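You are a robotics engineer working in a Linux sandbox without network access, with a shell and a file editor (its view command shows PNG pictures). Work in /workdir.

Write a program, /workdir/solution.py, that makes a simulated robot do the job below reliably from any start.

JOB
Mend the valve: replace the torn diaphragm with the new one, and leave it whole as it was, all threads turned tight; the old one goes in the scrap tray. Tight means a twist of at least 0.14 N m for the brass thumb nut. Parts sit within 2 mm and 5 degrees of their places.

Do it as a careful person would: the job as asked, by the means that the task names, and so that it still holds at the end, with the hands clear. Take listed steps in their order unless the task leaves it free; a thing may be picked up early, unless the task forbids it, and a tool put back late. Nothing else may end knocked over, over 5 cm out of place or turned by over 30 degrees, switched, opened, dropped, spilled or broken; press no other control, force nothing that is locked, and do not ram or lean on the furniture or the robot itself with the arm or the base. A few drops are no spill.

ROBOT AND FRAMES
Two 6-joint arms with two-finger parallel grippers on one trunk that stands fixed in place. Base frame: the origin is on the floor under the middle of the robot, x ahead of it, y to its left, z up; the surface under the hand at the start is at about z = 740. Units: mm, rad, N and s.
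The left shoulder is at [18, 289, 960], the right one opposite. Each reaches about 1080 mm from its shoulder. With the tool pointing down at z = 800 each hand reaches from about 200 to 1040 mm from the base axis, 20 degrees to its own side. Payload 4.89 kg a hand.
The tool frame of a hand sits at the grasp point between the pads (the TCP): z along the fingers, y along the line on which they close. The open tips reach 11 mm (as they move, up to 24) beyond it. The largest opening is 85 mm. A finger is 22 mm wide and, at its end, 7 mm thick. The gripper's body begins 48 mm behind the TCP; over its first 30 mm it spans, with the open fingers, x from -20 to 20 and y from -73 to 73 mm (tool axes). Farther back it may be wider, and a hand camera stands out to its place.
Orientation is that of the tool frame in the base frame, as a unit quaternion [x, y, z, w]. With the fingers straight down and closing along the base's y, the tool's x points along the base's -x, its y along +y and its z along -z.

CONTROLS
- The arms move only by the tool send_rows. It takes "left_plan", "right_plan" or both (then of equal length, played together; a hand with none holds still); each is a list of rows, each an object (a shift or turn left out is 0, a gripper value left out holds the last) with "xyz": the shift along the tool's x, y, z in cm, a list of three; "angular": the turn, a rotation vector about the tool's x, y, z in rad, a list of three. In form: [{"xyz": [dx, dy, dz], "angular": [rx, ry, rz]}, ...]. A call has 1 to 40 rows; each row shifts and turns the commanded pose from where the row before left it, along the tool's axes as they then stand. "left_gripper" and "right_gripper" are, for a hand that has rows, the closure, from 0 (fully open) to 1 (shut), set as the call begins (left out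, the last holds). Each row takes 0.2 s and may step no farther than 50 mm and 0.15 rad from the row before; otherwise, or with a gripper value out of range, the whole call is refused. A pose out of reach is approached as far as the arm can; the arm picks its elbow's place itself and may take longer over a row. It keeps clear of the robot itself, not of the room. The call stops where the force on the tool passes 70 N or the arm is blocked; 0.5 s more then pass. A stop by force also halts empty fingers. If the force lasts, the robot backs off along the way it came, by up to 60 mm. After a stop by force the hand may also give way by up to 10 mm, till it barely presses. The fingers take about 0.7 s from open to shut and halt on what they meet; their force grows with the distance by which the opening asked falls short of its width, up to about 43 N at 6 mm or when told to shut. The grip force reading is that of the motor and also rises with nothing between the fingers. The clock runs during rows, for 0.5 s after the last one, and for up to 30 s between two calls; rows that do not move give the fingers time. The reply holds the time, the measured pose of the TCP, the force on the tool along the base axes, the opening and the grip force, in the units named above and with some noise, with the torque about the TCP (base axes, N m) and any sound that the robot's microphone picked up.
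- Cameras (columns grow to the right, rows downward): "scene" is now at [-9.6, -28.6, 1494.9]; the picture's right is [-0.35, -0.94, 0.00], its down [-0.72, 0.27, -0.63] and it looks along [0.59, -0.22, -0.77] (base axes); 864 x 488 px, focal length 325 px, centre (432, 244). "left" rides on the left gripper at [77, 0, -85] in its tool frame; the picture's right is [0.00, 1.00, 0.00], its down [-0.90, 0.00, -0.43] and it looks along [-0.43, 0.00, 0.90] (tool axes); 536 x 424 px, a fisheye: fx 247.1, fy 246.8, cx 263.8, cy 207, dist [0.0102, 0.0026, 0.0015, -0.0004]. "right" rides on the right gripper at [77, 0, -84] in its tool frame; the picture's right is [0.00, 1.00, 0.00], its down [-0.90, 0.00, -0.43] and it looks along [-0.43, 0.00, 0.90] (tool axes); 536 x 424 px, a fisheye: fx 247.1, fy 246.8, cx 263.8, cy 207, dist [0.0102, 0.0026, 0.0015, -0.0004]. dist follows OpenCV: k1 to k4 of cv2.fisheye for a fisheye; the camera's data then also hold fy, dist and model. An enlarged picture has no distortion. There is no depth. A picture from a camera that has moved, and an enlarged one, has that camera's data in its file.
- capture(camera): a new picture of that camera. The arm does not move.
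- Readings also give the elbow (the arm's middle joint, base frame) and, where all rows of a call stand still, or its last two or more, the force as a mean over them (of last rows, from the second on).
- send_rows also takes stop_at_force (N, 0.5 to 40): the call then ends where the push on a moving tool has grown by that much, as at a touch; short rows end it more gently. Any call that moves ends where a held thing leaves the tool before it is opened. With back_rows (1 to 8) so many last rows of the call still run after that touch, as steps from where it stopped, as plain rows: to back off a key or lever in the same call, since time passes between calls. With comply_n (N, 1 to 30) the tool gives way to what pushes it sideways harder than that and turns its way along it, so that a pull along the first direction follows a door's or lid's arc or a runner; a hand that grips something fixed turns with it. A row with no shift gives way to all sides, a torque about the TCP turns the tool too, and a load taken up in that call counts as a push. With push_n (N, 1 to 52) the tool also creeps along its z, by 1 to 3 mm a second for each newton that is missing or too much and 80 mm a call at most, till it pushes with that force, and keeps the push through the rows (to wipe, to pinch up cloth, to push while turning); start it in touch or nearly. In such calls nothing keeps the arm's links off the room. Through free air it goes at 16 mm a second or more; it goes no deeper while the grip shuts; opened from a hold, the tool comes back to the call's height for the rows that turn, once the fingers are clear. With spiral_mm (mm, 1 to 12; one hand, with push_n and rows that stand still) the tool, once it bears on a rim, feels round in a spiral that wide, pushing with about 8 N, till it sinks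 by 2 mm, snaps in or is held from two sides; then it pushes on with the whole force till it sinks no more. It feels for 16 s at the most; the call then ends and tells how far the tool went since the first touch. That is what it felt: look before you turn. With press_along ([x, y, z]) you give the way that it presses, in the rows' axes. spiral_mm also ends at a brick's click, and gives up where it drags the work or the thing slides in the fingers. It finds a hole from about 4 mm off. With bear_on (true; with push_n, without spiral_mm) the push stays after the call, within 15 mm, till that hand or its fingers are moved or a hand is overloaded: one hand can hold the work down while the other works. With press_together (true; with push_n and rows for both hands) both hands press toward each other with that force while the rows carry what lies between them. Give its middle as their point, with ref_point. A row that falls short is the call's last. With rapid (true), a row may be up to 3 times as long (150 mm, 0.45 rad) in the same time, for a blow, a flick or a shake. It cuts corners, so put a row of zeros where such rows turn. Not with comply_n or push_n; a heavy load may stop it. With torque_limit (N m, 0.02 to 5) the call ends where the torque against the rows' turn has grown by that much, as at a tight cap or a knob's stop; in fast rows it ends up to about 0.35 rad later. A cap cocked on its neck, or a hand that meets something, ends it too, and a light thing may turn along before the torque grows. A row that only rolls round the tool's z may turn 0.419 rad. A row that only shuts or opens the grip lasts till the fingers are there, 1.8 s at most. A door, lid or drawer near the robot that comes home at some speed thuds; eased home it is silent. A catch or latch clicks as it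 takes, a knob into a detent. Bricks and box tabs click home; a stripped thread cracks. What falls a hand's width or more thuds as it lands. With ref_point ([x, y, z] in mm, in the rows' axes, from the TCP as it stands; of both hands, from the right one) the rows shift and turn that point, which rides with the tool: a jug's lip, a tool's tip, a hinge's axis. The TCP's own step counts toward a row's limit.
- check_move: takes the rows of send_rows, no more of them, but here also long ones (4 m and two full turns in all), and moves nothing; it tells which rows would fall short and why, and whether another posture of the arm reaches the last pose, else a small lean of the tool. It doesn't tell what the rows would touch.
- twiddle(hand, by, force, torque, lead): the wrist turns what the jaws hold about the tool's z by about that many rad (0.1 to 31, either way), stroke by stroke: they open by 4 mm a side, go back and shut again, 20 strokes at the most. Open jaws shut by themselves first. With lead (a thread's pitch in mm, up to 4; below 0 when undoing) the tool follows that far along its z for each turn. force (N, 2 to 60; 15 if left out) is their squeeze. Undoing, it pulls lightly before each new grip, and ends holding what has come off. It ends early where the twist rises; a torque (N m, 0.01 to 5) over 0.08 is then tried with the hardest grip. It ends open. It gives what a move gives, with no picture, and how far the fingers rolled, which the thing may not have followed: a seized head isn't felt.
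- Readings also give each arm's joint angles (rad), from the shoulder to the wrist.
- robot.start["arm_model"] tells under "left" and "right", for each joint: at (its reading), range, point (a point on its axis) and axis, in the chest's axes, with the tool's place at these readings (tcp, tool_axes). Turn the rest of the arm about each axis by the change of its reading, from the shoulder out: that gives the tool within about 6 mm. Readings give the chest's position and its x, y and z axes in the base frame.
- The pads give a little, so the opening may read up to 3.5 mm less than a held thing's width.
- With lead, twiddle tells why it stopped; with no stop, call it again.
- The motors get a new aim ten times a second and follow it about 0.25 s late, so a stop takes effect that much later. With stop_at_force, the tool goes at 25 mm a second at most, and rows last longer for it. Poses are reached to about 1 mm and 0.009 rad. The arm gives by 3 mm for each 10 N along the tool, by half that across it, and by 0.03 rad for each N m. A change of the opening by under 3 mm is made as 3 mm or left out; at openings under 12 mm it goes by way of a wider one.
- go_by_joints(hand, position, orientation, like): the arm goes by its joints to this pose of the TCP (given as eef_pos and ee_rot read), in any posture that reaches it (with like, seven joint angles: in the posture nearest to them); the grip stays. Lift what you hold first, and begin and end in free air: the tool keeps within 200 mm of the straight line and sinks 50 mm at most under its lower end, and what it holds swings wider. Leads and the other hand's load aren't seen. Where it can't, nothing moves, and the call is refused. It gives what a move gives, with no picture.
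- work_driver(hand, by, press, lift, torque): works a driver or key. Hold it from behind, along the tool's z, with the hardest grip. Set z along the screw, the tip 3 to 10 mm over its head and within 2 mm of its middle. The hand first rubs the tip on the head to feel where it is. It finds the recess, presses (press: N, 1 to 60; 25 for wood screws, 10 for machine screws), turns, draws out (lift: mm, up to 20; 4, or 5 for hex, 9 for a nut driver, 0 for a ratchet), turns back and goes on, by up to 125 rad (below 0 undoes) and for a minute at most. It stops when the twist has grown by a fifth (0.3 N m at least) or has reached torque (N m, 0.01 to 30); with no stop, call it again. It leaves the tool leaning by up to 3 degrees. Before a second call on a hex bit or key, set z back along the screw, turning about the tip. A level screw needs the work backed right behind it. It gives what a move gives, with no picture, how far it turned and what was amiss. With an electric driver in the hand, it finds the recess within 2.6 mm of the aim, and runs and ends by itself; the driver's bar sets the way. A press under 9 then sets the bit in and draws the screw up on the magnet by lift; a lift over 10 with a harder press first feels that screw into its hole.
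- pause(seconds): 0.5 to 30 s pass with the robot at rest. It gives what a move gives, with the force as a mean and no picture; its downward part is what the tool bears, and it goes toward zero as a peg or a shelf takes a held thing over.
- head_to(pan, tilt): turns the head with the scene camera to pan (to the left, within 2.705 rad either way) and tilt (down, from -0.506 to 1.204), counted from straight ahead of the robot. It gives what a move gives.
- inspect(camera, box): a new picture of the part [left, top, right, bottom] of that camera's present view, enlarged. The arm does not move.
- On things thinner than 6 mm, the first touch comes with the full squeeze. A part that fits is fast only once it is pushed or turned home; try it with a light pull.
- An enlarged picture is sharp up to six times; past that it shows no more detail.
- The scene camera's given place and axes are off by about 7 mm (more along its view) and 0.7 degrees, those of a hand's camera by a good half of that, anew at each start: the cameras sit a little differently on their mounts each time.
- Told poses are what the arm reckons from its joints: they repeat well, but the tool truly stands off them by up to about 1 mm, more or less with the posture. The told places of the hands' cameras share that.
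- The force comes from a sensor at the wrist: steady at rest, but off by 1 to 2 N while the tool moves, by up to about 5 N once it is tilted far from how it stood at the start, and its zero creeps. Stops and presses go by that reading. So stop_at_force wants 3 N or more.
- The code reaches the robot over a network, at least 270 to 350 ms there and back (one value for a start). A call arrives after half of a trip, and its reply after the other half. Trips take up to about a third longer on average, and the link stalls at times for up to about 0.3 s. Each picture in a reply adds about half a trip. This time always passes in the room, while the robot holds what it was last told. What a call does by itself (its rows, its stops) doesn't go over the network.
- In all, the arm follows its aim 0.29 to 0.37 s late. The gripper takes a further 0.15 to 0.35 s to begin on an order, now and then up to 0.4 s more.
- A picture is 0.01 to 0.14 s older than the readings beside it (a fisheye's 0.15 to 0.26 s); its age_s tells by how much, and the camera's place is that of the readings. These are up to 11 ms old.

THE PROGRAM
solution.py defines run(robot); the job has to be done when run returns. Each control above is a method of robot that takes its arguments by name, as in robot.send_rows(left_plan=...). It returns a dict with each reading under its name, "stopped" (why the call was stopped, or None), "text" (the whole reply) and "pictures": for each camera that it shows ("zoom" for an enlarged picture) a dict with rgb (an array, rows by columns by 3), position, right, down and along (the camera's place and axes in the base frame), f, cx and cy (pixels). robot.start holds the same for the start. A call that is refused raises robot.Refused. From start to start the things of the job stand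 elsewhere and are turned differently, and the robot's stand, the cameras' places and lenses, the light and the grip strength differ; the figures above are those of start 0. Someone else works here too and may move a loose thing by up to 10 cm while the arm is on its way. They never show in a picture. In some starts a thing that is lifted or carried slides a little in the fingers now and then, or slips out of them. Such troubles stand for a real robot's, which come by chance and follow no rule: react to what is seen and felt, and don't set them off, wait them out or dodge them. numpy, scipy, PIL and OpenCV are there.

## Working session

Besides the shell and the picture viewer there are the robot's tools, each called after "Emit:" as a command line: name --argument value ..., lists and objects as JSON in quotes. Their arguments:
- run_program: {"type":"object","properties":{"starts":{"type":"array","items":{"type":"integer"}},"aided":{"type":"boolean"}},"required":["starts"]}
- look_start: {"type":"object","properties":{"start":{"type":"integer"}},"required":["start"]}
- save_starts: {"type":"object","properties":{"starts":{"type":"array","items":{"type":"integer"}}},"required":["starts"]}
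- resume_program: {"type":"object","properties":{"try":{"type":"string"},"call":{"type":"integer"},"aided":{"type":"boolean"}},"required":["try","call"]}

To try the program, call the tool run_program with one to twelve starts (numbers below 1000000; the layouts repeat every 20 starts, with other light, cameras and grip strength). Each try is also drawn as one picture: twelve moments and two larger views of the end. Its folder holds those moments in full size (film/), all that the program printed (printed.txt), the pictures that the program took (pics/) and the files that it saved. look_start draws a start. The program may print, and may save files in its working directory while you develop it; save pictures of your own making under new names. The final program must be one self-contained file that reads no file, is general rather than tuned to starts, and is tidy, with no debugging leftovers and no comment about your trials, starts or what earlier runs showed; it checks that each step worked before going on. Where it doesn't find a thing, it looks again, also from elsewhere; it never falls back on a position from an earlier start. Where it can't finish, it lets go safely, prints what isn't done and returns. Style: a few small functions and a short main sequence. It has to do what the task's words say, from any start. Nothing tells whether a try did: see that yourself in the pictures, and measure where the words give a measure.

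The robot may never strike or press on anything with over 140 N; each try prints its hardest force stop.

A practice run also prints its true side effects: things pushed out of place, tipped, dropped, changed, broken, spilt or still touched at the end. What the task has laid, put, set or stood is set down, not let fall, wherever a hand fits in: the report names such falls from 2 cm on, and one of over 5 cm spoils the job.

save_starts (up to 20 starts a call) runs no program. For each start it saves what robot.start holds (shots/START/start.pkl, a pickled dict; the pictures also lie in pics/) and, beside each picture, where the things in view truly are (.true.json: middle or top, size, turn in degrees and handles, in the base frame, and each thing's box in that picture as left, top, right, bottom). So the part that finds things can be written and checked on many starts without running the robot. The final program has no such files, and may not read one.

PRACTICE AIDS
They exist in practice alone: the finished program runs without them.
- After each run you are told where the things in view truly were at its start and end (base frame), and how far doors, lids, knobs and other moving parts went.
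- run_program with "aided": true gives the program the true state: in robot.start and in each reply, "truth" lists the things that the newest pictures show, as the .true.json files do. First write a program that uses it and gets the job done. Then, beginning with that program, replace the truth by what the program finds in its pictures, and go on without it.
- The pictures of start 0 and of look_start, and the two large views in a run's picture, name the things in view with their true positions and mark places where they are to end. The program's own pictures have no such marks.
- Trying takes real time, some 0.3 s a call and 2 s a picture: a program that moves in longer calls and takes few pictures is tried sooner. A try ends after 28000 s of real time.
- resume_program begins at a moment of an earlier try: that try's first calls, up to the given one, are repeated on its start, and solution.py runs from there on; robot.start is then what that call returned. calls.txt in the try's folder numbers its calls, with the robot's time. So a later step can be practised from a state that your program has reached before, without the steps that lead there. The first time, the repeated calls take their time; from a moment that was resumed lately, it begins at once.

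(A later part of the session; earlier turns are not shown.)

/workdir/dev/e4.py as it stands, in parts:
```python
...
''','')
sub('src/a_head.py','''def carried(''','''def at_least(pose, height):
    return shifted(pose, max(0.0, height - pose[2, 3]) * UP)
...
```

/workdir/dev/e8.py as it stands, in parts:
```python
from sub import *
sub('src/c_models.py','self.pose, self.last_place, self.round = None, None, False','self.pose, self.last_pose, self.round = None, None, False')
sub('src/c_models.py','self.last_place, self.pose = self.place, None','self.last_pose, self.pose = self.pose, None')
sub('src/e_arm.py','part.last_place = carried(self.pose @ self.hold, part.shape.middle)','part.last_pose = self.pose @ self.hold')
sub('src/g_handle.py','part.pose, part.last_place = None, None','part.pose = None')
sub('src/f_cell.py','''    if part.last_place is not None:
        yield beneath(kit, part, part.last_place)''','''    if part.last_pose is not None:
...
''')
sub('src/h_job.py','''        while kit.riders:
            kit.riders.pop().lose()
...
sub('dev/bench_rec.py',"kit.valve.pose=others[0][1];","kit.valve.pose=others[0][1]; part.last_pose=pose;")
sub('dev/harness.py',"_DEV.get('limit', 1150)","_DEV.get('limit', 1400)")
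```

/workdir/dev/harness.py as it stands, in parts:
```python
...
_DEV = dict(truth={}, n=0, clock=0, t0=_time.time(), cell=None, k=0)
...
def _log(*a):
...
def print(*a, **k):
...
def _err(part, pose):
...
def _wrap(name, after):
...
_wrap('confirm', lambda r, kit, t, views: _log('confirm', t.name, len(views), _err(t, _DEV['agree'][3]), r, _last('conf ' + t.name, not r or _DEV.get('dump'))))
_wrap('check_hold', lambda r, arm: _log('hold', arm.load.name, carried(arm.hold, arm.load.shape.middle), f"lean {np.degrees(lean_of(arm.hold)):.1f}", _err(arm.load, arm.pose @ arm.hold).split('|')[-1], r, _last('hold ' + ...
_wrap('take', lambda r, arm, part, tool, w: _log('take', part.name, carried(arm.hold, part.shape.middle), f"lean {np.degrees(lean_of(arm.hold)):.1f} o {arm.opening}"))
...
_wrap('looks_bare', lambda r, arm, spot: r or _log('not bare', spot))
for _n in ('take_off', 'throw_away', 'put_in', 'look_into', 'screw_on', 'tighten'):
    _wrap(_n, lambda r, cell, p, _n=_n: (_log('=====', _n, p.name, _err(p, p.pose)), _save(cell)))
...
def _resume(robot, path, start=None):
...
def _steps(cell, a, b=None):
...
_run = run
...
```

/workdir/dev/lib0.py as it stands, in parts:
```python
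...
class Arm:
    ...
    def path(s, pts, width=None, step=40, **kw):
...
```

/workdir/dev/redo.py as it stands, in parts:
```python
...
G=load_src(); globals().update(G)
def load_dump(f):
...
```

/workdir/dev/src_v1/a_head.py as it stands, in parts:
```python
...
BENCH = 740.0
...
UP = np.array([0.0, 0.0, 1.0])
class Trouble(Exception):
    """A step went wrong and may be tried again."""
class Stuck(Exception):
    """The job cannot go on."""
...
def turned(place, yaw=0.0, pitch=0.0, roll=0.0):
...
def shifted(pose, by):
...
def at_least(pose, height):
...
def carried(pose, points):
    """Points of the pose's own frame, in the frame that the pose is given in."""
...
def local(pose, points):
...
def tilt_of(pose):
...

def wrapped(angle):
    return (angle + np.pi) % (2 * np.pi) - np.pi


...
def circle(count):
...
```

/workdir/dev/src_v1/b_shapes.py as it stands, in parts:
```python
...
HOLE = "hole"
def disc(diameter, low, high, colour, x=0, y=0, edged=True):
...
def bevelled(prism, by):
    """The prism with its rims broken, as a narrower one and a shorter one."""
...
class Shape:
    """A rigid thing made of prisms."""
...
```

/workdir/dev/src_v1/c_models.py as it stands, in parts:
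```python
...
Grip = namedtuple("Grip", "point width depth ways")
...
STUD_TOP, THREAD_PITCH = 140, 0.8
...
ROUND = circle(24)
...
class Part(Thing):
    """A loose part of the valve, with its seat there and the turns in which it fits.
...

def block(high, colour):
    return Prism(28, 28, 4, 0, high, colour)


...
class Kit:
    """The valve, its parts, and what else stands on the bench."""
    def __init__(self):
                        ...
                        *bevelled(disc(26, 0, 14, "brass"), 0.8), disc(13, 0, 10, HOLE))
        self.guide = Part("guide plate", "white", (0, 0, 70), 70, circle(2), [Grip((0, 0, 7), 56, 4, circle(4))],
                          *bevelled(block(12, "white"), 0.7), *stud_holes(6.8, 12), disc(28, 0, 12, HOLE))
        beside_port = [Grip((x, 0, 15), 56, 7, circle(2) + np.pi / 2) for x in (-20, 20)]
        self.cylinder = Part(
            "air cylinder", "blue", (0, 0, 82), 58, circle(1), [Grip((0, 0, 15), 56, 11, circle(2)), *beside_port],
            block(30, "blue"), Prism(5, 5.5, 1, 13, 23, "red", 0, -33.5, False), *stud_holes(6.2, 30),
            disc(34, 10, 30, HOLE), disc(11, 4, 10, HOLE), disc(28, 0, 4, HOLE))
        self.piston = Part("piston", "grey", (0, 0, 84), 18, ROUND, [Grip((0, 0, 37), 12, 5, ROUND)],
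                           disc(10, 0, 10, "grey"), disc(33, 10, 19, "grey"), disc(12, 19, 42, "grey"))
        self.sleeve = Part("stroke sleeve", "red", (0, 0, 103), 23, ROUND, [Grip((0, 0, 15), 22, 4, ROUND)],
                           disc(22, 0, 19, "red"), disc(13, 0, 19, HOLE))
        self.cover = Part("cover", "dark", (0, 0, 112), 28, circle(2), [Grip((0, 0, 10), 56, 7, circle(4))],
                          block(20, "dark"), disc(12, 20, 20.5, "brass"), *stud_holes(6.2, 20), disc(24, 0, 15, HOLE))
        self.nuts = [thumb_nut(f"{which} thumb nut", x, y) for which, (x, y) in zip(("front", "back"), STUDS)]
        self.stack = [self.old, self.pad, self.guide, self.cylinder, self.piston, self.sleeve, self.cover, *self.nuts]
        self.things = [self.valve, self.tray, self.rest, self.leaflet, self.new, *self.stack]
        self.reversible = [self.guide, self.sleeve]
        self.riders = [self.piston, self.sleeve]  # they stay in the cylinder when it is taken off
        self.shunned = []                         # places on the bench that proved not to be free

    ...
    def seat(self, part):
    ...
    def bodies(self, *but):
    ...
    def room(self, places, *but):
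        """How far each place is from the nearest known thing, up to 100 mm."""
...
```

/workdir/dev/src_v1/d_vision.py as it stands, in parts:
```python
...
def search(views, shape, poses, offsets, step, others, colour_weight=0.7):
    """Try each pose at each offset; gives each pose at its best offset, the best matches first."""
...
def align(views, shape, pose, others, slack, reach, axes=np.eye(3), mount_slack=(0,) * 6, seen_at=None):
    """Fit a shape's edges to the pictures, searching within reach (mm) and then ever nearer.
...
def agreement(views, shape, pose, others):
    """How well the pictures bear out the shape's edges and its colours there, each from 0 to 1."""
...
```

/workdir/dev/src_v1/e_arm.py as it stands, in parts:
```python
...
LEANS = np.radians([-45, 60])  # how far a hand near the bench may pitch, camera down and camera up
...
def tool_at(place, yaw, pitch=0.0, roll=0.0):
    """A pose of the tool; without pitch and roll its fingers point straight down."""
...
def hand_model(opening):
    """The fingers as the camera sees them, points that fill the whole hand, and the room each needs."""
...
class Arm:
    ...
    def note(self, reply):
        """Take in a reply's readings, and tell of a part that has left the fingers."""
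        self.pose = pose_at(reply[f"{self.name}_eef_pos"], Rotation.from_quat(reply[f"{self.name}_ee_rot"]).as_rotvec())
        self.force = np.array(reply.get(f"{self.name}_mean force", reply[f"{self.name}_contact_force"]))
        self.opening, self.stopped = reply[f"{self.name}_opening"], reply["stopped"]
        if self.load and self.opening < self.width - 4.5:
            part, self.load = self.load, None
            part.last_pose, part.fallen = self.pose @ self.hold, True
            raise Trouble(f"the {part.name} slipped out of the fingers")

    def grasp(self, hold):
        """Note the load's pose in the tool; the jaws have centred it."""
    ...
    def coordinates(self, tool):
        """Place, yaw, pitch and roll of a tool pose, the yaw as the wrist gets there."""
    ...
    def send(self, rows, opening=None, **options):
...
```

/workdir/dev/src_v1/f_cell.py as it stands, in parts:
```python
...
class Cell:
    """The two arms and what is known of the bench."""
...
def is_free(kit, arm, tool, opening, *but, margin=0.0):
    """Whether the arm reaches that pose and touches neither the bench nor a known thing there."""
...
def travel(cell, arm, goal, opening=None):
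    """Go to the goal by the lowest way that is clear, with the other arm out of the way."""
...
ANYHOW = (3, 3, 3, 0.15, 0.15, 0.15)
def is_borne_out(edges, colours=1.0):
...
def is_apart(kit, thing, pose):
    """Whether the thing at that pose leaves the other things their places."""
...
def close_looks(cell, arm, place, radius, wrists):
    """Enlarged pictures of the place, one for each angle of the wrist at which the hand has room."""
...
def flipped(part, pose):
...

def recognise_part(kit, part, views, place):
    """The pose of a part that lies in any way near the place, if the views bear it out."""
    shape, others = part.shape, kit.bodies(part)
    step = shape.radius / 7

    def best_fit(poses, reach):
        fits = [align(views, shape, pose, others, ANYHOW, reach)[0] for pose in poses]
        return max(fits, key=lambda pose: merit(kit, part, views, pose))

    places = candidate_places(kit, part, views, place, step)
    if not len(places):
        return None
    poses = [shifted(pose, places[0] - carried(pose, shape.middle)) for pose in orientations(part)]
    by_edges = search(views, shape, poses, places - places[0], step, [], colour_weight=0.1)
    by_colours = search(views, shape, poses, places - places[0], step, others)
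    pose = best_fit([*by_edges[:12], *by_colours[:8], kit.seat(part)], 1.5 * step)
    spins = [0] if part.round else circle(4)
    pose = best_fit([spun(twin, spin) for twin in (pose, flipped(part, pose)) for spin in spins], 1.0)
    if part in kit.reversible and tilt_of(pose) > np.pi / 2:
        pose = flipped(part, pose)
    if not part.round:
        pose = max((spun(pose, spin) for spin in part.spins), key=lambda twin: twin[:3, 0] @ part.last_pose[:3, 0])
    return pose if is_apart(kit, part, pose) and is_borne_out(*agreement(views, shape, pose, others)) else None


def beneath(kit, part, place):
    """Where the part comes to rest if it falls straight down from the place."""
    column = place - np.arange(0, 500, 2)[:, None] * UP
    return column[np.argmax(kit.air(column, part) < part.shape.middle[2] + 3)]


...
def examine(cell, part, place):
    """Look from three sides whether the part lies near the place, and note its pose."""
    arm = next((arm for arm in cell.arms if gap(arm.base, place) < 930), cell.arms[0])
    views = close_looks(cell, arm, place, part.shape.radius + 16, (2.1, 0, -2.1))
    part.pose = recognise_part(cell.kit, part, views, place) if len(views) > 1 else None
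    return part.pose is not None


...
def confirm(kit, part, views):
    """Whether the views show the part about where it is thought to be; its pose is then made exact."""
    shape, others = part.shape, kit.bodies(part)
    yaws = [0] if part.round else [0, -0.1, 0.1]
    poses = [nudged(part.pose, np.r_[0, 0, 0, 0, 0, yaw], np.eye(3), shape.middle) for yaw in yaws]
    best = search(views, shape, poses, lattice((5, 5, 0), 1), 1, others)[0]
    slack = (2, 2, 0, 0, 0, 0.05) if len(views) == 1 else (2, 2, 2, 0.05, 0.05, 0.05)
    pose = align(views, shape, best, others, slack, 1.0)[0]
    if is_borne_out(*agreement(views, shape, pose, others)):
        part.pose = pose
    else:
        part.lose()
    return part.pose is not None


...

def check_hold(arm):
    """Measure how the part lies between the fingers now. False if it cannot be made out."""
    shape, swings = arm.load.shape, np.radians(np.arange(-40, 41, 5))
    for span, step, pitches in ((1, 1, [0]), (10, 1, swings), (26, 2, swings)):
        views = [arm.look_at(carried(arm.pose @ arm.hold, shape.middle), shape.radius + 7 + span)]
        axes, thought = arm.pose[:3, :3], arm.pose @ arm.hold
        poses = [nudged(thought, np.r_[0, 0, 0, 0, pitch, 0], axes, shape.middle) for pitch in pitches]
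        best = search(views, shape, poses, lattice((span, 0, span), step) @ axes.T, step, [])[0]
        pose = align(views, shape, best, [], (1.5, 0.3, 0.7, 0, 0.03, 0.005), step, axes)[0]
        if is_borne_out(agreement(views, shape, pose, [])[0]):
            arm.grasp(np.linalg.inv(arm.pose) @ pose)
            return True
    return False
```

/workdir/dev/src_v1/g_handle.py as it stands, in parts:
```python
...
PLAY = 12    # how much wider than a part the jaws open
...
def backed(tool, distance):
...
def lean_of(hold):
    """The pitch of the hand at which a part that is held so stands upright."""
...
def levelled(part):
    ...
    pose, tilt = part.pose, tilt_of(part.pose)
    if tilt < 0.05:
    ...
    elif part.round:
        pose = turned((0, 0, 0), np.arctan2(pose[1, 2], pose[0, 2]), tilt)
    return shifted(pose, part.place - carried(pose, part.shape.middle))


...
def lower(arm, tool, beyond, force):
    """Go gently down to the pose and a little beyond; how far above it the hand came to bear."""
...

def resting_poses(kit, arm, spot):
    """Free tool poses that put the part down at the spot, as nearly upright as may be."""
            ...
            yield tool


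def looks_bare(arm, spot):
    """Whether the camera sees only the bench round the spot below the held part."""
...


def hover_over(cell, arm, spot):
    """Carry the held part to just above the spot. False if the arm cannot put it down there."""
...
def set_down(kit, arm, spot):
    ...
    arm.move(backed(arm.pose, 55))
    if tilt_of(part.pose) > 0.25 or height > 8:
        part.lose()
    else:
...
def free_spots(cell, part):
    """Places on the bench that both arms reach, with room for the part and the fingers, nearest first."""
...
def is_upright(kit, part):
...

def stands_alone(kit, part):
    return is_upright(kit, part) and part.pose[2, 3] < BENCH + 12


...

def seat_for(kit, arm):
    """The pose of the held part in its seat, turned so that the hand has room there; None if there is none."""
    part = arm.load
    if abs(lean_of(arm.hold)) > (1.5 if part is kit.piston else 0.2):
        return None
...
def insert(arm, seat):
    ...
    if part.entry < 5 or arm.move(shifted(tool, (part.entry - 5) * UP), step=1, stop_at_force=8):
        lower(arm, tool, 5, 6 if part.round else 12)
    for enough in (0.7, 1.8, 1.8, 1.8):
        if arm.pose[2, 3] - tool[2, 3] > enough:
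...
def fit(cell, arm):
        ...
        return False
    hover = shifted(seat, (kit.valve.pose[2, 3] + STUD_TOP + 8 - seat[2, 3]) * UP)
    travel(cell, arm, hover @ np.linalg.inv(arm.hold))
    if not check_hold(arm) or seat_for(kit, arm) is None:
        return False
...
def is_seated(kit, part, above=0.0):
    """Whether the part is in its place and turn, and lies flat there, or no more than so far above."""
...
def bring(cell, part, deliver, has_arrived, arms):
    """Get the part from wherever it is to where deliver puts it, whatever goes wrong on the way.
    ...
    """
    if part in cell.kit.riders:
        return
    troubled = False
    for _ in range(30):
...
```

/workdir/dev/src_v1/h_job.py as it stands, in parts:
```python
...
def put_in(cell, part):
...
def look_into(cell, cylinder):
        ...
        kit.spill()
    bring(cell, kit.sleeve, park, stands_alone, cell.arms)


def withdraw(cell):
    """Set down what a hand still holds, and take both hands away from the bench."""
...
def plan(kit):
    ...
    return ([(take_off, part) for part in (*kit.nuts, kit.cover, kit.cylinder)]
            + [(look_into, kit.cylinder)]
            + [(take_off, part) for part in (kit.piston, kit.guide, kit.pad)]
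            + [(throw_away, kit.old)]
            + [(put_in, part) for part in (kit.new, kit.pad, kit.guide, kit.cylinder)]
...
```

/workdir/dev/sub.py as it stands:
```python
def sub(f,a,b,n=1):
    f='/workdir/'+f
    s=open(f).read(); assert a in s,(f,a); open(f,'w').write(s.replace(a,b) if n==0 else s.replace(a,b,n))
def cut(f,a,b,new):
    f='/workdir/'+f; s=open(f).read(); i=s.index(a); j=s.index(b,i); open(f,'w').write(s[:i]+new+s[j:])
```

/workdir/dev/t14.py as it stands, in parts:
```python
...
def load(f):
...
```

```bash
cd /workdir/dev && python3 - <<'EOF'
from sub import *
sub('src/c_models.py','''def block(high, colour):''','''class Sleeve(Part):
    """The stroke sleeve. A piston that is seen to be in it counts to its shape, as it may cling there."""

    def __init__(self, *description):
        super().__init__(*description)
        self.bare, self.own_grips = self.shape, self.grips

    @property
    def filled(self):
        return self.shape is not self.bare

    def fill(self, piston, depth):
        """Take in the piston, whose foot is that far below the sleeve."""
        prisms = [p._replace(low=p.low - depth, high=p.high - depth, colour=None, edged=False)
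                  for p in piston.shape.prisms]
        by_disc = piston.grips[1]
        self.shape = Shape(*self.bare.prisms, *prisms)
        self.grips = [*self.own_grips, by_disc._replace(point=by_disc.point - depth * UP)]

    def empty(self):
        self.shape, self.grips = self.bare, self.own_grips

    def lose(self):
        super().lose()
        self.empty()


def block(high, colour):''')
cut('src/c_models.py','        self.piston = Part(','        self.cover = ','''        self.piston = Part(
            "piston", "grey", (0, 0, 84), 18, ROUND, [Grip((0, 0, 37), 12, 5, ROUND), Grip((0, 0, 14.5), 33, 4, ROUND)],
            *bevelled(disc(10, 0, 11, "grey"), 0.9), *bevelled(disc(33, 10, 19, "grey"), 0.9),
            disc(33.4, 13.2, 15.8, "dark"), *bevelled(disc(12, 18, 42, "grey"), 0.9))
        self.sleeve = Sleeve("stroke sleeve", "red", (0, 0, 103), 23, ROUND, [Grip((0, 0, 15), 22, 4, ROUND)],
                             *bevelled(disc(22, 0, 19, "red"), 0.7), disc(14.4, 0, 19, HOLE))
''')
sub('src/e_arm.py','''            part.last_pose, part.fallen = self.pose @ self.hold, True
''','''            part.pose, part.fallen = self.pose @ self.hold, True
            part.lose()
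''')
sub('src/f_cell.py','''def recognise_part(kit, part, views, place):''','''def shows_piston_in(kit, views, sleeve_pose):
    """Whether the views show the piston's stem in the sleeve from below; the sleeve's shape is set to suit."""
    sleeve, piston, axes = kit.sleeve, kit.piston, sleeve_pose[:3, :3]
    others = [(sleeve.bare, sleeve_pose), *kit.bodies(sleeve)]
    pose = search(views, piston.shape, [sleeve_pose], -np.arange(19, 37)[:, None] * axes[:, 2], 2, others)[0]
    pose = align(views, piston.shape, pose, others, (1.5, 1.5, 1, 0.08, 0.08, 0), 2.5, axes)[0]
    sleeve.empty()
    if is_borne_out(*agreement(views, piston.shape, pose, others)):
        sleeve.fill(piston, -local(sleeve_pose, pose[:3, 3])[2])
        piston.last_pose = pose
    return sleeve.filled


def recognise_part(kit, part, views, place):''')
sub('src/f_cell.py','''    return pose if is_apart(kit, part, pose) and is_borne_out(*agreement(views, shape, pose, others)) else None
''','''    if part is kit.sleeve and kit.piston.pose is None:
        for twin in (pose, flipped(part, pose)):
            if shows_piston_in(kit, views, twin):
                pose = align(views, part.shape, twin, others, ANYHOW, 2.0)[0]
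                break
    return pose if is_apart(kit, part, pose) and is_borne_out(*agreement(views, part.shape, pose, others)) else None
''')
sub('src/f_cell.py','''    views = close_looks(cell, arm, place, part.shape.radius + 16, (2.1, 0, -2.1))
''','''    part.lose()
    views = close_looks(cell, arm, place, part.shape.radius + 16, (2.1, 0, -2.1))
''')
EOF
cat > pair2.py <<'EOF'
from redo import *
import sys
V1=['runs/041_start1002/dump_023.pkl']+[f'runs/037_start189/dump_{k:03d}.pkl' for k in (8,14,20,26,32)]
def recs(pat):
    out=[]
    for f in sorted(glob.glob('/workdir/runs/*/ov_*_rec_'+pat+'.jpg')):
        d=os.path.dirname(f)+'/dump_'+os.path.basename(f)[3:6]+'.pkl'
        if os.path.exists(d): out.append(d)
    return out
def one(a):
    f,which=a
    kit=Kit(); part=getattr(kit,which)
    try: views,pose,others,truth,kind,name=load_dump(f)
    except Exception as e: return None
    t=[t for t in truth if part.name in t['name'] and 'centre' in t]
    mid=carried(pose,part.shape.middle)
    if not t or np.linalg.norm(mid-t[0]['centre'])>25: return None
    kit.riders=[]; kit.valve.pose=turned((0,0,0))
    for s,p in others:
        if abs(s.radius-kit.valve.shape.radius)<.01: kit.valve.pose=p
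    kit.bodies=lambda *b: others
    part.last_pose=pose
    log=[]
    ag=G['agreement']
    def spy(v,s,p,o):
        r=ag(v,s,p,o); log.append((s,r)); return r
    G['agreement']=spy
    t0=time.time(); p=recognise_part(kit,part,views,np.array(t[0]['centre'])+[3,-3,2]); G['agreement']=ag
    tp=[t for t in truth if 'valve piston' in t['name']]
    s=f"{f[14:]} {which} "
    if p is not None: s+=f"err {carried(p,part.shape.middle)-t[0]['centre']} tilt {np.degrees(tilt_of(p)):.0f}/{t[0]['tilt']} filled {kit.sleeve.filled} {kit.sleeve.shape.hull[:,2].min():.1f}"
    s+=f" | true d {np.linalg.norm(np.array(tp[0]['centre'])-t[0]['centre']) if tp else -1:.0f} final {np.array(log[-1][1])} piston {[np.round(r,2).tolist() for sh,r in log if sh is kit.piston.shape][-2:] if which=='sleeve' else ''} {time.time()-t0:.0f}s"
    return s
if __name__=='__main__':
    from multiprocessing import Pool
    jobs=[(f,'sleeve') for f in recs('stroke_sleeve')]+[(f,'piston') for f in recs('piston')]
    for s in Pool(4).imap(one,jobs):
        if s: print(s,flush=True)
EOF
nproc; OMP_NUM_THREADS=1 timeout 550 python3 pair2.py
```

```text
2
033_start153/dump_091.pkl sleeve err [-0.95  0.45  0.49] tilt 90/90 filled False 0.0 | true d 31 final [0.95 0.82] piston [[0.39, 0.53], [0.11, 0.05]] 13s
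033_start156/dump_075.pkl sleeve  | true d 10 final [0.84 0.8 ] piston [[0.84, 0.8]] 17s
033_start156/dump_079.pkl sleeve  | true d 10 final [0.87 0.78] piston [[0.87, 0.78]] 17s
033_start156/dump_083.pkl sleeve  | true d 10 final [0.88 0.75] piston [[0.88, 0.75]] 17s
033_start156/dump_087.pkl sleeve  | true d 10 final [0.87 0.75] piston [[0.87, 0.75]] 17s
033_start156/dump_091.pkl sleeve  | true d 10 final [0.87 0.75] piston [[0.87, 0.75]] 17s
033_start156/dump_100.pkl sleeve err [0.29 0.22 0.52] tilt 0/0 filled False 0.0 | true d 166 final [0.96 0.92] piston [[0.23, 0.11], [0.14, 0.03]] 14s
033_start156/dump_107.pkl sleeve err [0.13 0.33 0.86] tilt 0/0 filled False 0.0 | true d 166 final [0.94 0.94] piston [[0.23, 0.13], [0.14, 0.02]] 15s
033_start156/dump_114.pkl sleeve err [0.29 0.32 0.6 ] tilt 0/0 filled False 0.0 | true d 166 final [0.97 0.92] piston [[0.23, 0.12], [0.15, 0.03]] 16s
033_start156/dump_121.pkl sleeve err [0.05 0.22 0.62] tilt 0/0 filled False 0.0 | true d 166 final [0.95 0.88] piston [[0.22, 0.1], [0.14, 0.01]] 16s
033_start156/dump_128.pkl sleeve err [0.23 0.32 0.23] tilt 0/0 filled False 0.0 | true d 166 final [0.96 0.93] piston [[0.22, 0.1], [0.15, 0.01]] 16s
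033_start156/dump_135.pkl sleeve err [0.29 0.16 0.49] tilt 0/0 filled False 0.0 | true d 166 final [0.96 0.92] piston [[0.21, 0.12], [0.15, 0.02]] 17s
033_start156/dump_142.pkl sleeve err [0.33 0.44 0.58] tilt 0/0 filled False 0.0 | true d 166 final [0.94 0.88] piston [[0.21, 0.1], [0.13, 0.02]] 16s
033_start156/dump_149.pkl sleeve err [0.29 0.37 0.54] tilt 0/0 filled False 0.0 | true d 166 final [0.96 0.9 ] piston [[0.21, 0.08], [0.13, 0.02]] 16s
033_start156/dump_156.pkl sleeve err [0.11 0.37 0.29] tilt 0/0 filled False 0.0 | true d 166 final [0.95 0.83] piston [[0.22, 0.09], [0.14, 0.01]] 16s
036_start189/dump_098.pkl sleeve err [0.46 0.15 0.54] tilt 90/90 filled True -19.4 | true d 9 final [0.96 0.74] piston [[0.89, 0.52]] 16s
036_start189/dump_102.pkl sleeve err [0.42 0.26 0.5 ] tilt 90/90 filled True -19.5 | true d 9 final [0.94 0.63] piston [[0.9, 0.51]] 16s
036_start189/dump_105.pkl sleeve err [0.57 0.24 0.74] tilt 90/90 filled True -19.4 | true d 9 final [0.95 0.79] piston [[0.88, 0.51]] 15s
037_start189/dump_008.pkl sleeve err [0.47 0.15 0.37] tilt 90/90 filled True -19.4 | true d 9 final [0.94 0.63] piston [[0.13, 0.2], [0.88, 0.51]] 17s
037_start189/dump_014.pkl sleeve err [ 0.25 -0.42 -0.11] tilt 1/1 filled True -19.3 | true d 8 final [0.92 0.87] piston [[0.87, 0.72]] 15s
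037_start189/dump_020.pkl sleeve err [ 0.45 -0.61 -0.08] tilt 0/1 filled True -19.0 | true d 8 final [0.94 0.92] piston [[0.9, 0.79]] 17s
037_start189/dump_026.pkl sleeve err [ 0.17 -0.52  0.21] tilt 1/1 filled True -19.3 | true d 8 final [0.94 0.9 ] piston [[0.84, 0.77]] 17s
037_start189/dump_032.pkl sleeve err [ 0.02 -0.72  0.2 ] tilt 1/1 filled True -19.2 | true d 8 final [0.93 0.89] piston [[0.86, 0.73]] 16s
037_start189/dump_038.pkl sleeve err [-0.3   0.14  0.05] tilt 1/1 filled True -18.7 | true d 8 final [0.95 0.87] piston [[0.88, 0.73]] 16s
037_start189/dump_044.pkl sleeve err [-0.19 -0.25 -0.14] tilt 1/1 filled True -18.8 | true d 8 final [0.93 0.87] piston [[0.87, 0.78]] 15s
037_start189/dump_050.pkl sleeve err [ 0.04 -0.72 -0.34] tilt 1/1 filled True -18.8 | true d 8 final [0.95 0.89] piston [[0.9, 0.76]] 16s
041_start1002/dump_023.pkl sleeve err [ 0.51 -0.83  0.73] tilt 99/99 filled True -25.0 | true d 14 final [0.87 0.62] piston [[0.23, 0.36], [0.82, 0.68]] 18s
027_start102/dump_047.pkl piston err [ 1.18 -0.85  1.41] tilt 1/0 filled False 0.0 | true d 0 final [0.87 0.44] piston  31s
027_start114/dump_095.pkl piston err [-0.21 -0.06  1.21] tilt 38/35 filled False 0.0 | true d 0 final [0.74 0.51] piston  33s
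027_start114/dump_098.pkl piston err [ 0.2  -0.09  1.07] tilt 38/35 filled False 0.0 | true d 0 final [0.71 0.51] piston  33s
027_start114/dump_125.pkl piston err [-0.16 -0.05  1.43] tilt 38/35 filled False 0.0 | true d 0 final [0.75 0.48] piston  32s
033_start153/dump_160.pkl piston err [-0.37  0.09 -0.25] tilt 115/115 filled False 0.0 | true d 0 final [0.87 0.75] piston  18s
041_start1002/dump_026.pkl piston err [ 0.6   0.68 -0.65] tilt 110/104 filled False 0.0 | true d 0 final [0.61 0.64] piston  15s
```

```bash
cd /workdir/dev && python3 - <<'EOF'
from sub import *
sub('src/f_cell.py','''    others = [(sleeve.bare, sleeve_pose), *kit.bodies(sleeve)]
''','''    others = [(sleeve.bare, sleeve_pose), *kit.bodies(sleeve, piston)]
''')
sub('src/f_cell.py','''        piston.last_pose = pose
''','''        piston.pose, piston.last_pose = None, pose
''')
cut('src/f_cell.py','    if part is kit.sleeve and kit.piston.pose is None:\n        for twin','def beneath','''    if part is kit.sleeve:
        pose = next((twin for twin in (pose, flipped(part, pose)) if shows_piston_in(kit, views, twin)), pose)
        shape, others = part.shape, kit.bodies(part)
        pose = best_fit([pose], 2.0)
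    return pose if is_apart(kit, part, pose) and is_borne_out(*agreement(views, shape, pose, others)) else None


''')
sub('src/f_cell.py','def check_hold(arm):','def check_hold(kit, arm):')
sub('src/f_cell.py','''            arm.grasp(np.linalg.inv(arm.pose) @ pose)
''','''            arm.grasp(np.linalg.inv(arm.pose) @ pose)
            if arm.load is kit.sleeve:
                shows_piston_in(kit, views, pose)
''')
sub('src/g_handle.py','    check_hold(arm)\n','    check_hold(kit, arm)\n')
sub('src/g_handle.py','if not check_hold(arm) or','if not check_hold(kit, arm) or')
sub('src/g_handle.py','''    if tilt_of(part.pose) > 0.25 or height > 8:
''','''    if tilt_of(part.pose) > 0.25 or height > 8 or part is kit.sleeve:
''')
sub('src/g_handle.py','''def stands_alone(kit, part):
    return is_upright(kit, part) and part.pose[2, 3] < BENCH + 12
''','''def stands_aside(kit, part):
    return is_upright(kit, part) and carried(part.pose, part.shape.hull)[:, 2].min() < BENCH + 12
''')
sub('src/g_handle.py','''def seat_for(kit, arm):''','''def has_piston(kit):
    """Whether the sleeve would stand on the piston if it were put in now."""
    return kit.sleeve.filled or (kit.piston.pose is not None and is_seated(kit, kit.piston))


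def seat_for(kit, arm):''')
sub('src/g_handle.py','''(1.5 if part is kit.piston else 0.2):''','''(1.5 if part is kit.piston else 0.2) or (part is kit.sleeve and not has_piston(kit)):''')
sub('src/g_handle.py','''        lower(arm, tool, 5, 6 if part.round else 12)
''','''        if lower(arm, tool, 5, 6 if part.round else 12) < -4:
            raise Trouble(f"the {part.name} finds nothing to rest on")
''')
sub('src/g_handle.py','''    hover = shifted(seat, (kit.valve.pose[2, 3] + STUD_TOP + 8 - seat[2, 3]) * UP)
''','''    hover = at_least(seat, kit.valve.pose[2, 3] + STUD_TOP + 8 - part.shape.hull[:, 2].min())
''')
sub('src/g_handle.py','''    if part in cell.kit.riders:
        return
''','''    if part in cell.kit.riders or (part is cell.kit.piston and cell.kit.sleeve.filled):
        return
''')
sub('src/h_job.py','''    bring(cell, kit.sleeve, park, stands_alone, cell.arms)
''','''    bring(cell, kit.sleeve, park, stands_aside, cell.arms)


def is_in_or_waiting(kit, sleeve):
    return is_seated(kit, sleeve) if has_piston(kit) else stands_aside(kit, sleeve)


def put_on_piston(cell, sleeve):
    """Put the sleeve in, on the piston or with it; should the two come apart, the piston goes in first."""
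    for _ in range(4):
        bring(cell, sleeve, fit, is_in_or_waiting, cell.arms)
        if has_piston(cell.kit):
            return
        put_in(cell, cell.kit.piston)
    raise Stuck("the piston does not stay in its place")
''')
sub('src/h_job.py','''            + [(look_into, kit.cylinder)]
            + [(put_in, part) for part in (kit.piston, kit.sleeve, kit.cover)]
''','''            + [(look_into, kit.cylinder), (put_in, kit.piston), (put_on_piston, kit.sleeve), (put_in, kit.cover)]
''')
sub('dev/harness.py',"_wrap('check_hold', lambda r, arm:","_wrap('shows_piston_in', lambda r, kit, views, pose: _log('piston in', r, len(views), _DEV['agree'][0], f'{kit.sleeve.shape.hull[:, 2].min():.1f}', _err(kit.piston, _DEV['agree'][3])))\n_wrap('check_hold', lambda r, kit, arm:")
sub('dev/harness.py',"'look_into', 'screw_on'","'look_into', 'put_on_piston', 'screw_on'")
EOF
cd ..; cat > dev/s_x.py <<'EOF'
def _scenario(robot):
    cell = _resume(robot, '/workdir/runs/041_start1002/state_64.pkl')
    _steps(cell, 13)
    withdraw(cell)
EOF
./build.sh dev/harness.py dev/s_x.py
```

```text
1751 solution.py
```

Emit:
resume_program --try "038_start1002" --call 539 --aided true

```text
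start 1002: the program ran to its end; ended at 2049 s after 403 calls; force stops 0; side effects: none; picture: runs/042_start1002/film.png
truly, at the start (base frame, mm): new diaphragm middle [530.0, 147.0, 747.0], turned 53.0 degrees; guide plate middle [620.0, -50.0, 816.0], turned -90.0 degrees; air cylinder middle [620.0, -56.0, 837.0], turned -90.0 degrees; valve cover middle [620.0, -50.0, 862.0], turned -90.0 degrees; brass thumb nut middle [601.0, -31.0, 879.0], turned -90.0 degrees; brass thumb nut middle [639.0, -69.0, 879.0], turned -90.0 degrees; scrap top [670.0, -350.0, 744.0], turned -90.0 degrees
truly, at the end (base frame, mm): guide plate middle [620.0, -50.0, 816.0], turned -90.0 degrees; air cylinder middle [621.0, -55.0, 837.0], turned -90.0 degrees; valve cover middle [620.0, -51.0, 862.0], turned -90.0 degrees; brass thumb nut middle [601.0, -31.0, 879.0], turned -167.0 degrees; brass thumb nut middle [639.0, -69.0, 879.0], turned 30.0 degrees; torn diaphragm middle [670.0, -352.0, 751.0], turned -91.0 degrees; scrap top [670.0, -350.0, 744.0], turned -90.0 degrees
```

```bash
cd /workdir && cat > dev/l.sh <<'EOF'
#!/bin/bash
# l.sh RUNDIR [width]: compact log
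sed -E 's/ +/ /g; s/ [0-9]+s [0-9]+r\]/]/; s/\[ /[/g' /workdir/runs/$1/log.txt | grep -vE "stroke (1|-1) |pull |call send_rows.*(torque|changed)" | cut -c1-${2:-170}
EOF
chmod +x dev/l.sh; dev/l.sh 042_start1002 | head -90
```

```text
[9] confirm stroke sleeve 2 at [621.28 -56.4 852.06] tilt 1.7 yaw -1.1 | err [121.28 -31.4 100.06] tilt 99 yaw -66.0 False agree [0.38 0. ] ov2
[21] piston in False 3 [0.23 0. ] 0.0 at [621.34 -62.59 844.81] tilt 68.9 yaw 71.2 | err [134.34 -34.59 89.81] tilt 104 yaw -31.0
[21] piston in False 3 [0.26 0.09] 0.0 at [622.2 -39.8 852.99] tilt 110.1 yaw 7.1 | err [135.2 -11.8 97.99] tilt 104 yaw -31.0
[21] recognise stroke sleeve [621.19 -50.75 853.24] None agree [0.52 0. ] ov5
[39] piston in False 3 [0.23 0.25] 0.0 at [509.04 -23.66 751.09] tilt 80.9 yaw -179.7 | err [22.04 4.34 -3.91] tilt 104 yaw -31.0
[39] piston in True 3 [0.83 0.7 ] -25.1 at [487.51 -27.86 756.13] tilt 103.3 yaw 108.1 | err [0.51 0.14 1.13] tilt 104 yaw -31.0
[39] recognise stroke sleeve [499.72 -25.85 752.06] at [500.74 -25.71 752.95] tilt 98.8 yaw 105.1 | err [0.74 -0.71 0.95] tilt 99 yaw -66.0 agree [0.94 0.71] ov8
[39] grasp stroke sleeve left [509.18 -18.31 772.85] [-173.53 -24.11 16.27] 22
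[43] confirm stroke sleeve 1 at [500.93 -25.71 752.95] tilt 98.8 yaw 10.9 | err [0.93 -0.71 0.95] tilt 99 yaw -66.0 True agree [0.97 0.85] ov9
[45] take stroke sleeve [0.61 -0. 22.76] lean 74.1 o 22.0
[51] piston in True 1 [0.85 0.76] -25.9 at [497.6 -30.42 805.28] tilt 19.0 yaw 20.6 | err [1.6 -0.42 0.28] tilt 19 yaw -146.0
[51] hold stroke sleeve [-0.54 0. 23.07] lean 74.2 err [0.48 -0.51 1.28] tilt 14 yaw -125.0 True agree [0.85 0.76] ov10
[53] lower stroke sleeve -1.59 xy [-0.69 0.06] F [2. 0.2 -0.9]
[68] piston in False 3 [0.38 0.32] 0.0 at [526.01 -25.26 742.11] tilt 40.2 yaw 52.0 | err [0.01 6.74 -12.89] tilt 104 yaw -72.0
[68] piston in False 3 [0.31 0.22] 0.0 at [537.26 -37.32 759.96] tilt 144.8 yaw 124.9 | err [11.26 -5.32 4.96] tilt 104 yaw -72.0
[68] recognise stroke sleeve [500.49 -30.69 750.58] None agree [0.42 0.46] ov13
[87] piston in False 3 [0.25 0.36] 0.0 at [548.04 -32.96 752.34] tilt 81.7 yaw -84.3 | err [22.04 -0.96 -2.66] tilt 104 yaw -72.0
[87] piston in True 3 [0.83 0.77] -25.2 at [526.84 -32.03 755.63] tilt 103.1 yaw -10.5 | err [0.84 -0.03 0.63] tilt 104 yaw -72.0
[87] recognise stroke sleeve [540.39 -32.19 751.91] at [540.36 -32.41 752.66] tilt 98.5 yaw -8.8 | err [0.36 -0.41 0.66] tilt 99 yaw -86.0 agree [0.93 0.55] ov16
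[87] grasp stroke sleeve left [545.75 -27.12 772.48] [-179.54 0. 14.83] 22
[91] confirm stroke sleeve 1 at [539.38 -32.41 752.66] tilt 98.5 yaw -1.4 | err [-0.62 -0.41 0.66] tilt 99 yaw -86.0 True agree [0.62 0.77] ov17
[93] take stroke sleeve [-4.08 -0. 20.2 ] lean 98.8 o 20.4
[100] piston in False 1 [0.53 0.7 ] 0.0 at [490.91 -31.92 802.44] tilt 38.0 yaw 16.5 | err [-0.09 0.08 -2.56] tilt 44 yaw -122.0
[100] hold stroke sleeve [-4.9 -0. 20.1] lean 98.4 err [1.18 -0.46 0.12] tilt 39 yaw -106.0 True agree [0.53 0.7 ] ov18
[101] lower stroke sleeve 13.35 xy [-1.13 -0.58] F [2.6 0.8 -1. ]
[101] PRINT Trying again: the stroke sleeve does not come to rest where it should.
[105] not bare [501.19 -90.75 740.74]
[108] not bare [521.19 29.25 740.74]
[111] not bare [581.19 69.25 740.74]
[114] not bare [461.19 9.25 740.74]
[118] piston in False 1 [0.51 0.35] 0.0 at [477.35 69.69 792.2 ] tilt 38.6 yaw 15.8 | err [5.35 -0.31 3.2 ] tilt 43 yaw -123.0
[118] hold stroke sleeve [-4.71 0. 19.84] lean 98.3 err [0.77 -0.42 0.73] tilt 39 yaw -106.0 True agree [0.51 0.35] ov19
[119] lower stroke sleeve 28.65 xy [-0.46 0.2 ] F [1.9 0.8 -2.1]
[135] piston in False 3 [0.26 0.4 ] 0.0 at [521.27 71.86 751.94] tilt 81.3 yaw -80.7 | err [22.27 -1.14 -3.06] tilt 104 yaw -73.0
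[135] piston in True 3 [0.81 0.76] -25.3 at [500.16 72.48 755.6 ] tilt 103.2 yaw -13.8 | err [1.16 -0.52 0.6 ] tilt 104 yaw -73.0
[135] recognise stroke sleeve [480.75 69.39 751.23] at [513.72 72.15 752.52] tilt 98.3 yaw -9.3 | err [0.72 0.15 0.52] tilt 99 yaw -86.0 agree [0.85 0.59] ov22
[147] piston in False 3 [0.21 0.3 ] 0.0 at [519.86 71.87 752.3 ] tilt 81.1 yaw 177.1 | err [20.86 -1.13 -2.7 ] tilt 104 yaw -73.0
[147] piston in True 3 [0.83 0.75] -25.0 at [500.1 72.46 755.71] tilt 103.1 yaw 88.0 | err [1.1 -0.54 0.71] tilt 104 yaw -73.0
[147] recognise stroke sleeve [513.72 72.15 752.52] at [513.52 72.04 752.85] tilt 96.8 yaw 80.9 | err [0.52 0.04 0.85] tilt 99 yaw -86.0 agree [0.88 0.56] ov25
[147] grasp stroke sleeve left [532.36 71.39 767.68] [-1.96 55. -0. ] 22
[152] confirm stroke sleeve 1 at [513.11 72.15 752.85] tilt 96.8 yaw -2.3 | err [0.11 0.15 0.85] tilt 99 yaw -86.0 True agree [0.94 0.61] ov26
[154] take stroke sleeve [-1.02 0. 24.07] lean -41.5 o 21.6
[160] piston in True 1 [0.91 0.74] -25.2 at [481.35 69.26 806.85] tilt 6.3 yaw -2.3 | err [1.35 0.26 0.85] tilt 7 yaw -149.0
[160] hold stroke sleeve [-1.95 0. 24.68] lean -42.9 err [0.9 0.39 0.55] tilt 2 yaw -127.0 True agree [0.91 0.74] ov27
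[162] lower stroke sleeve 0.31 xy [-0.09 0.07] F [2.3 0.3 -1.1]
[177] piston in True 3 [0.82 0.73] -24.9 at [477.85 69.1 762.09] tilt 0.8 yaw -42.4 | err [0.85 0.1 1.09] tilt 0 yaw -149.0
[177] recognise stroke sleeve [481.23 69.39 751.87] at [477.79 68.9 775.63] tilt 4.6 yaw -49.2 | err [0.79 -0.1 0.63] tilt 5 yaw -127.0 agree [0.92 0.91] ov30
[177] ===== look_into air cylinder at [621.19 -56.25 837.74] tilt 0.0 yaw 0.0 | err [0.19 -0.25 0.74] tilt 0 yaw -90.0
[177] ===== put_in piston None
[177] grasp stroke sleeve left [475.63 69.06 800.88] [-4.08 -5. 0. ] 22
[181] confirm stroke sleeve 1 at [477.9 69.01 775.63] tilt 4.6 yaw 176.3 | err [0.9 0.01 0.63] tilt 5 yaw -127.0 True agree [0.86 0.92] ov31
[183] take stroke sleeve [0.19 -0. 24.54] lean -0.1 o 21.6
[189] piston in True 1 [0.82 0.59] -25.6 at [621.19 -50.21 908.28] tilt 5.1 yaw -179.9 | err [1.19 -0.21 0.28] tilt 5 yaw -145.0
[189] hold stroke sleeve [-0.08 0. 25.19] lean -0.6 err [0.78 -0.2 0.47] tilt 0 yaw -123.0 True agree [0.82 0.59] ov32
[193] lower stroke sleeve 5.87 xy [0.15 -0.13] F [0.8 0. 0.5]
[194] call send_rows left [622.1 -50.1 877.2] F [2.5, 0.5, 7.0] o 20.4 
[194] inserted at [621.19 -50.75 853.24] tilt 0.0 yaw -180.0 | err [-0.81 -0.75 1.24] tilt 1 yaw -112.0
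[204] confirm stroke sleeve 2 at [622.03 -50.21 853.43] tilt 1.4 yaw 178.3 | err [1.03 -0.21 1.43] tilt 1 yaw -112.0 True agree [0.93 0.88] ov34
[204] ===== put_on_piston stroke sleeve at [622.03 -50.21 853.43] tilt 1.4 yaw 178.3 | err [1.03 -0.21 1.43] tilt 1 yaw -112.0
[204] grasp cover left [539.95 -169.9 763.4 ] [-0.17 0. 0. ] 56
[208] confirm cover 1 at [539.85 -169.8 750.92] tilt 0.0 yaw -0.1 | err [0.85 0.2 0.92] tilt 0 yaw -90.0 True agree [0.97 0.99] ov35
[210] take cover [0.17 0. 12.58] lean 0.3 o 56.0
[216] hold cover [0.03 0. 12.23] lean 0.2 err [0.74 -0.56 1.06] tilt 0 yaw -90.0 True agree [0.94 0.99] ov36
[220] lower cover -0.82 xy [0.63 0.4 ] F [0.1 0.1 0.5]
[220] inserted at [621.19 -50.75 862.99] tilt 0.0 yaw 0.0 | err [0.19 -0.75 0.99] tilt 0 yaw -90.0
[230] confirm cover 2 at [620.91 -50.76 863.72] tilt 0.3 yaw 0.1 | err [0.91 0.24 1.72] tilt 0 yaw -90.0 True agree [0.95 0.76] ov38
[230] ===== put_in cover at [620.91 -50.76 863.72] tilt 0.3 yaw 0.1 | err [0.91 0.24 1.72] tilt 0 yaw -90.0
[230] grasp front thumb nut left [549.88 131.31 763.48] [120.73 60. 0. ] 22
[234] confirm front thumb nut 1 at [557.72 118.59 750.74] tilt 90.4 yaw 121.0 | err [1.72 -0.41 0.74] tilt 90 yaw 31.0 True agree [0.99 1. ] ov39
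[236] take front thumb nut [-2.5 0. 19.37] lean -30.5 o 20.4
[243] hold front thumb nut [-5.33 0. 20.37] lean -29.2 err [0.4 -0.67 1.59] tilt 2 yaw 68.0 True agree [0.99 0.93] ov40
[245] lower front thumb nut 0.31 xy [-0.08 0.44] F [0.6 1.3 1.9]
[250] confirm front thumb nut 1 at [541.5 -150.69 748.24] tilt 0.0 yaw 89.7 | err [0.5 0.31 1.24] tilt 0 yaw 68.0 True agree [0.97 1. ] ov41
[250] grasp front thumb nut left [541.5 -150.69 767.59] [-45. 0. 0.] 22
[254] confirm front thumb nut 1 at [541.83 -150.94 748.24] tilt 0.0 yaw 3.0 | err [0.83 0.06 1.24] tilt 0 yaw 68.0 True agree [1. 0.96] ov42
[256] take front thumb nut [-0.37 -0. 18.96] lean -0.0 o 20.4
[262] hold front thumb nut [-0.77 0. 19.44] lean -0.4 err [-0.21 -0.41 -0.14] tilt 0 yaw -129.0 True agree [0.99 1. ] ov43
[264] lower front thumb nut 1.93 xy [-0.44 0.65] F [0.3 -0.4 -0.3]
[265] call send_rows left [601.1 -31.2 903.3] F [0.5, 0.5, 0.3] o 20.4 stopped in row 2 (left hand): it sank and bears again, or is held from 
[265] inserted at [602.18 -31.75 885.24] tilt 0.0 yaw 165.0 | err [1.18 -0.75 1.24] tilt 0 yaw -128.0
[276] confirm front thumb nut 2 at [601.97 -31.14 884.29] tilt 0.9 yaw 163.6 | err [0.97 -0.14 0.29] tilt 0 yaw -71.0 True agree [0.97 0.98] ov45
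[317] confirm front thumb nut 2 at [601.78 -31.31 879.72] tilt 0.5 yaw -0.7 | err [0.78 -0.31 0.72] tilt 0 yaw -157.0 True agree [0.96 0.95] ov47
[317] ===== screw_on front thumb nut at [601.78 -31.31 879.72] tilt 0.5 yaw -0.7 | err [0.78 -0.31 0.72] tilt 0 yaw -157.0
[317] grasp back thumb nut left [436.82 -80.65 767.63] [-45. 0. 0.] 22
[321] confirm back thumb nut 1 at [436.9 -80.62 748.28] tilt 0.0 yaw -3.6 | err [0.9 -0.62 1.28] tilt 0 yaw -96.0 True agree [1. 0.96] ov48
[323] take back thumb nut [0.6 0. 19.12] lean 0.3 o 22.0
[329] hold back thumb nut [0.31 -0. 19.62] lean -0.5 err [0.8 0.22 0.62] tilt 0 yaw 72.0 True agree [0.99 0.93] ov49
[331] lower back thumb nut -0.96 xy [-1.35 0.79] F [-2.5 1.5 0.8]
[331] inserted at [640.19 -69.74 885.24] tilt 0.0 yaw 165.0 | err [1.19 -0.74 1.24] tilt 0 yaw 72.0
[342] confirm back thumb nut 2 at [639.8 -69.17 884.45] tilt 1.1 yaw 163.1 | err [0.8 -0.17 0.45] tilt 0 yaw 127.0 True agree [0.95 1. ] ov51
```

```bash
cd /workdir/dev && python3 - <<'EOF'
from sub import *
cut('src/g_handle.py','def resting_poses','def looks_bare','''def resting_turns(kit, arm, spot):
    """Turns of the hand for putting its part down, those first in which it stands most nearly upright.

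    A part that stays tilted is to point away from the valve, so that the next grip has room.
    """
    lean, yaw = np.clip(lean_of(arm.hold), *LEANS), arm.coordinates(arm.pose)[3]
    for pitch in np.linspace(lean, 0, 1 + int(abs(lean) / 0.06)):
        tools = [tool_at((0, 0, 0), yaw + turn, pitch) for turn in sorted(wrapped(circle(12)), key=abs)]
        if tilt_of(tools[0] @ arm.hold) > 0.2:
            tools.sort(key=lambda tool: (tool @ arm.hold)[:3, 2] @ (kit.valve.place - spot))
        yield from tools


def resting_poses(kit, arm, spot):
    """Free tool poses that put the part down at the spot."""
    hull, middle = carried(arm.hold, arm.load.shape.hull), carried(arm.hold, arm.load.shape.middle)
    for tool in resting_turns(kit, arm, spot):
        lowest = carried(tool, np.vstack([hull, hand_model(round(arm.opening))[1]]))[:, 2].min()
        tool = shifted(tool, spot - np.r_[carried(tool, middle)[:2], lowest])
        stages = [shifted(tool, 3 * UP), shifted(tool, 45 * UP), backed(tool, 55)]
        if all(is_free(kit, arm, stage, arm.width + PLAY) for stage in stages):
            yield tool


''')
EOF
sed -n '/^def hover_over/,/^def free_spots/p' ../src/g_handle.py
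```

```text
def hover_over(cell, arm, spot):
    """Carry the held part to just above the spot. False if the arm cannot put it down there."""
    tool = next(resting_poses(cell.kit, arm, spot), None)
    if tool is not None:
        travel(cell, arm, shifted(tool, 45 * UP))
    return tool is not None


def set_down(kit, arm, spot):
    """Lower the held part on to the spot, let go, and see how it stands.

    If it comes to bear too soon, the spot is given up; if it does so again, it is let go where it bears.
    """
    part = arm.load
    check_hold(kit, arm)
    tool = next(resting_poses(kit, arm, spot), None)
    height = np.inf if tool is None else lower(arm, tool, 10, 4)
    if not -8 < height < (45 if arm.balked else 8):
        arm.balked = True
        kit.shunned.append(spot)
        raise Trouble(f"the {part.name} does not come to rest where it should")
    arm.move(shifted(arm.pose, (arm.force[2] > 3) * UP))
    arm.let_go(arm.width + PLAY)
    arm.move(backed(arm.pose, 55))
    if tilt_of(part.pose) > 0.25 or height > 8 or part is kit.sleeve:
        part.lose()
    else:
        part.pose = turned((*part.place[:2], spot[2]), yaw_of(part.pose))
        is_there(kit, arm, part)


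def free_spots(cell, part):
```

```bash
cd /workdir/dev && python3 - <<'EOF'
from sub import *
cut('src/g_handle.py','def resting_turns','def looks_bare','''def resting_poses(kit, arm, spot, yaw):
    """Free tool poses that put the part down at the spot, as nearly upright and as near that yaw as may be."""
    lean = np.clip(lean_of(arm.hold), *LEANS)
    hull, middle = carried(arm.hold, arm.load.shape.hull), carried(arm.hold, arm.load.shape.middle)
    for pitch, turn in product(np.linspace(lean, 0, 1 + int(abs(lean) / 0.06)), sorted(wrapped(circle(12)), key=abs)):
        tool = tool_at((0, 0, 0), yaw + turn, pitch)
        lowest = carried(tool, np.vstack([hull, hand_model(round(arm.opening))[1]]))[:, 2].min()
        tool = shifted(tool, spot - np.r_[carried(tool, middle)[:2], lowest])
        stages = [shifted(tool, 3 * UP), shifted(tool, 45 * UP), backed(tool, 55)]
        if all(is_free(kit, arm, stage, arm.width + PLAY) for stage in stages):
            yield tool


''')
cut('src/g_handle.py','def hover_over','def set_down','''def hover_over(cell, arm, spot):
    """Carry the held part to just above the spot. False if the arm cannot put it down there.

    A part that cannot be stood up is turned to point away from the valve, so that the next grip has room.
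    """
    righted = tool_at((0, 0, 0), 0, np.clip(lean_of(arm.hold), *LEANS)) @ arm.hold
    yaw = arm.coordinates(arm.pose)[3]
    if tilt_of(righted) > 0.2:
        yaw = bearing(spot - cell.kit.valve.place) - bearing(righted[:3, 2])
    tool = next(resting_poses(cell.kit, arm, spot, yaw), None)
    if tool is not None:
        travel(cell, arm, shifted(tool, 45 * UP))
    return tool is not None


''')
sub('src/g_handle.py','''    tool = next(resting_poses(kit, arm, spot), None)
    height''','''    tool = next(resting_poses(kit, arm, spot, arm.coordinates(arm.pose)[3]), None)
    height''')
sub('src/g_handle.py','turned((0, 0, 0), np.arctan2(pose[1, 2], pose[0, 2]), tilt)','turned((0, 0, 0), bearing(pose[:3, 2]), tilt)')
sub('src/a_head.py','''def wrapped(angle):''','''def bearing(way):
    return np.arctan2(way[1], way[0])


def wrapped(angle):''')
EOF
cat > s_spill.py <<'EOF'
def _scenario(robot):
    rng = np.random.default_rng(int(abs(sum(robot.start['left_eef_pos']) * 10)))
    when = int(rng.integers(0, 2)); count = [0]
    lift0 = lift
    def spilling(kit, arm):
        lift0(kit, arm)
        if arm.load is kit.cylinder and kit.riders:
            count[0] += 1
            if count[0] == when + 1:
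                cell = _DEV['cell']; spots = list(free_spots(cell, arm.load))[:25]
                for _ in range(50):
                    spot = spots[rng.integers(len(spots))]
                    tool = tool_at(spot + rng.uniform(90, 150) * UP, rng.uniform(-2, 1.5), rng.uniform(0.7, 1.25) * rng.choice([-0.8, 1]))
                    if is_free(kit, arm, tool, 70, margin=10): break
                travel(cell, arm, tool)
                _log('INJECT spill', tool[:3, 3], np.degrees(arm.coordinates(tool)[3:]))
                arm.send([{}] * 2, 75); arm.send([{}], 40)
    globals()['lift'] = spilling
    init = Cell.__init__
    def keep(self, robot): init(self, robot); _DEV['cell'] = self
    Cell.__init__ = keep
    p0 = plan
    globals()['plan'] = lambda kit: p0(kit)[:-4]
    _run(robot)
EOF
cd ..; ./build.sh dev/harness.py dev/s_spill.py
```

```text
1782 solution.py
```

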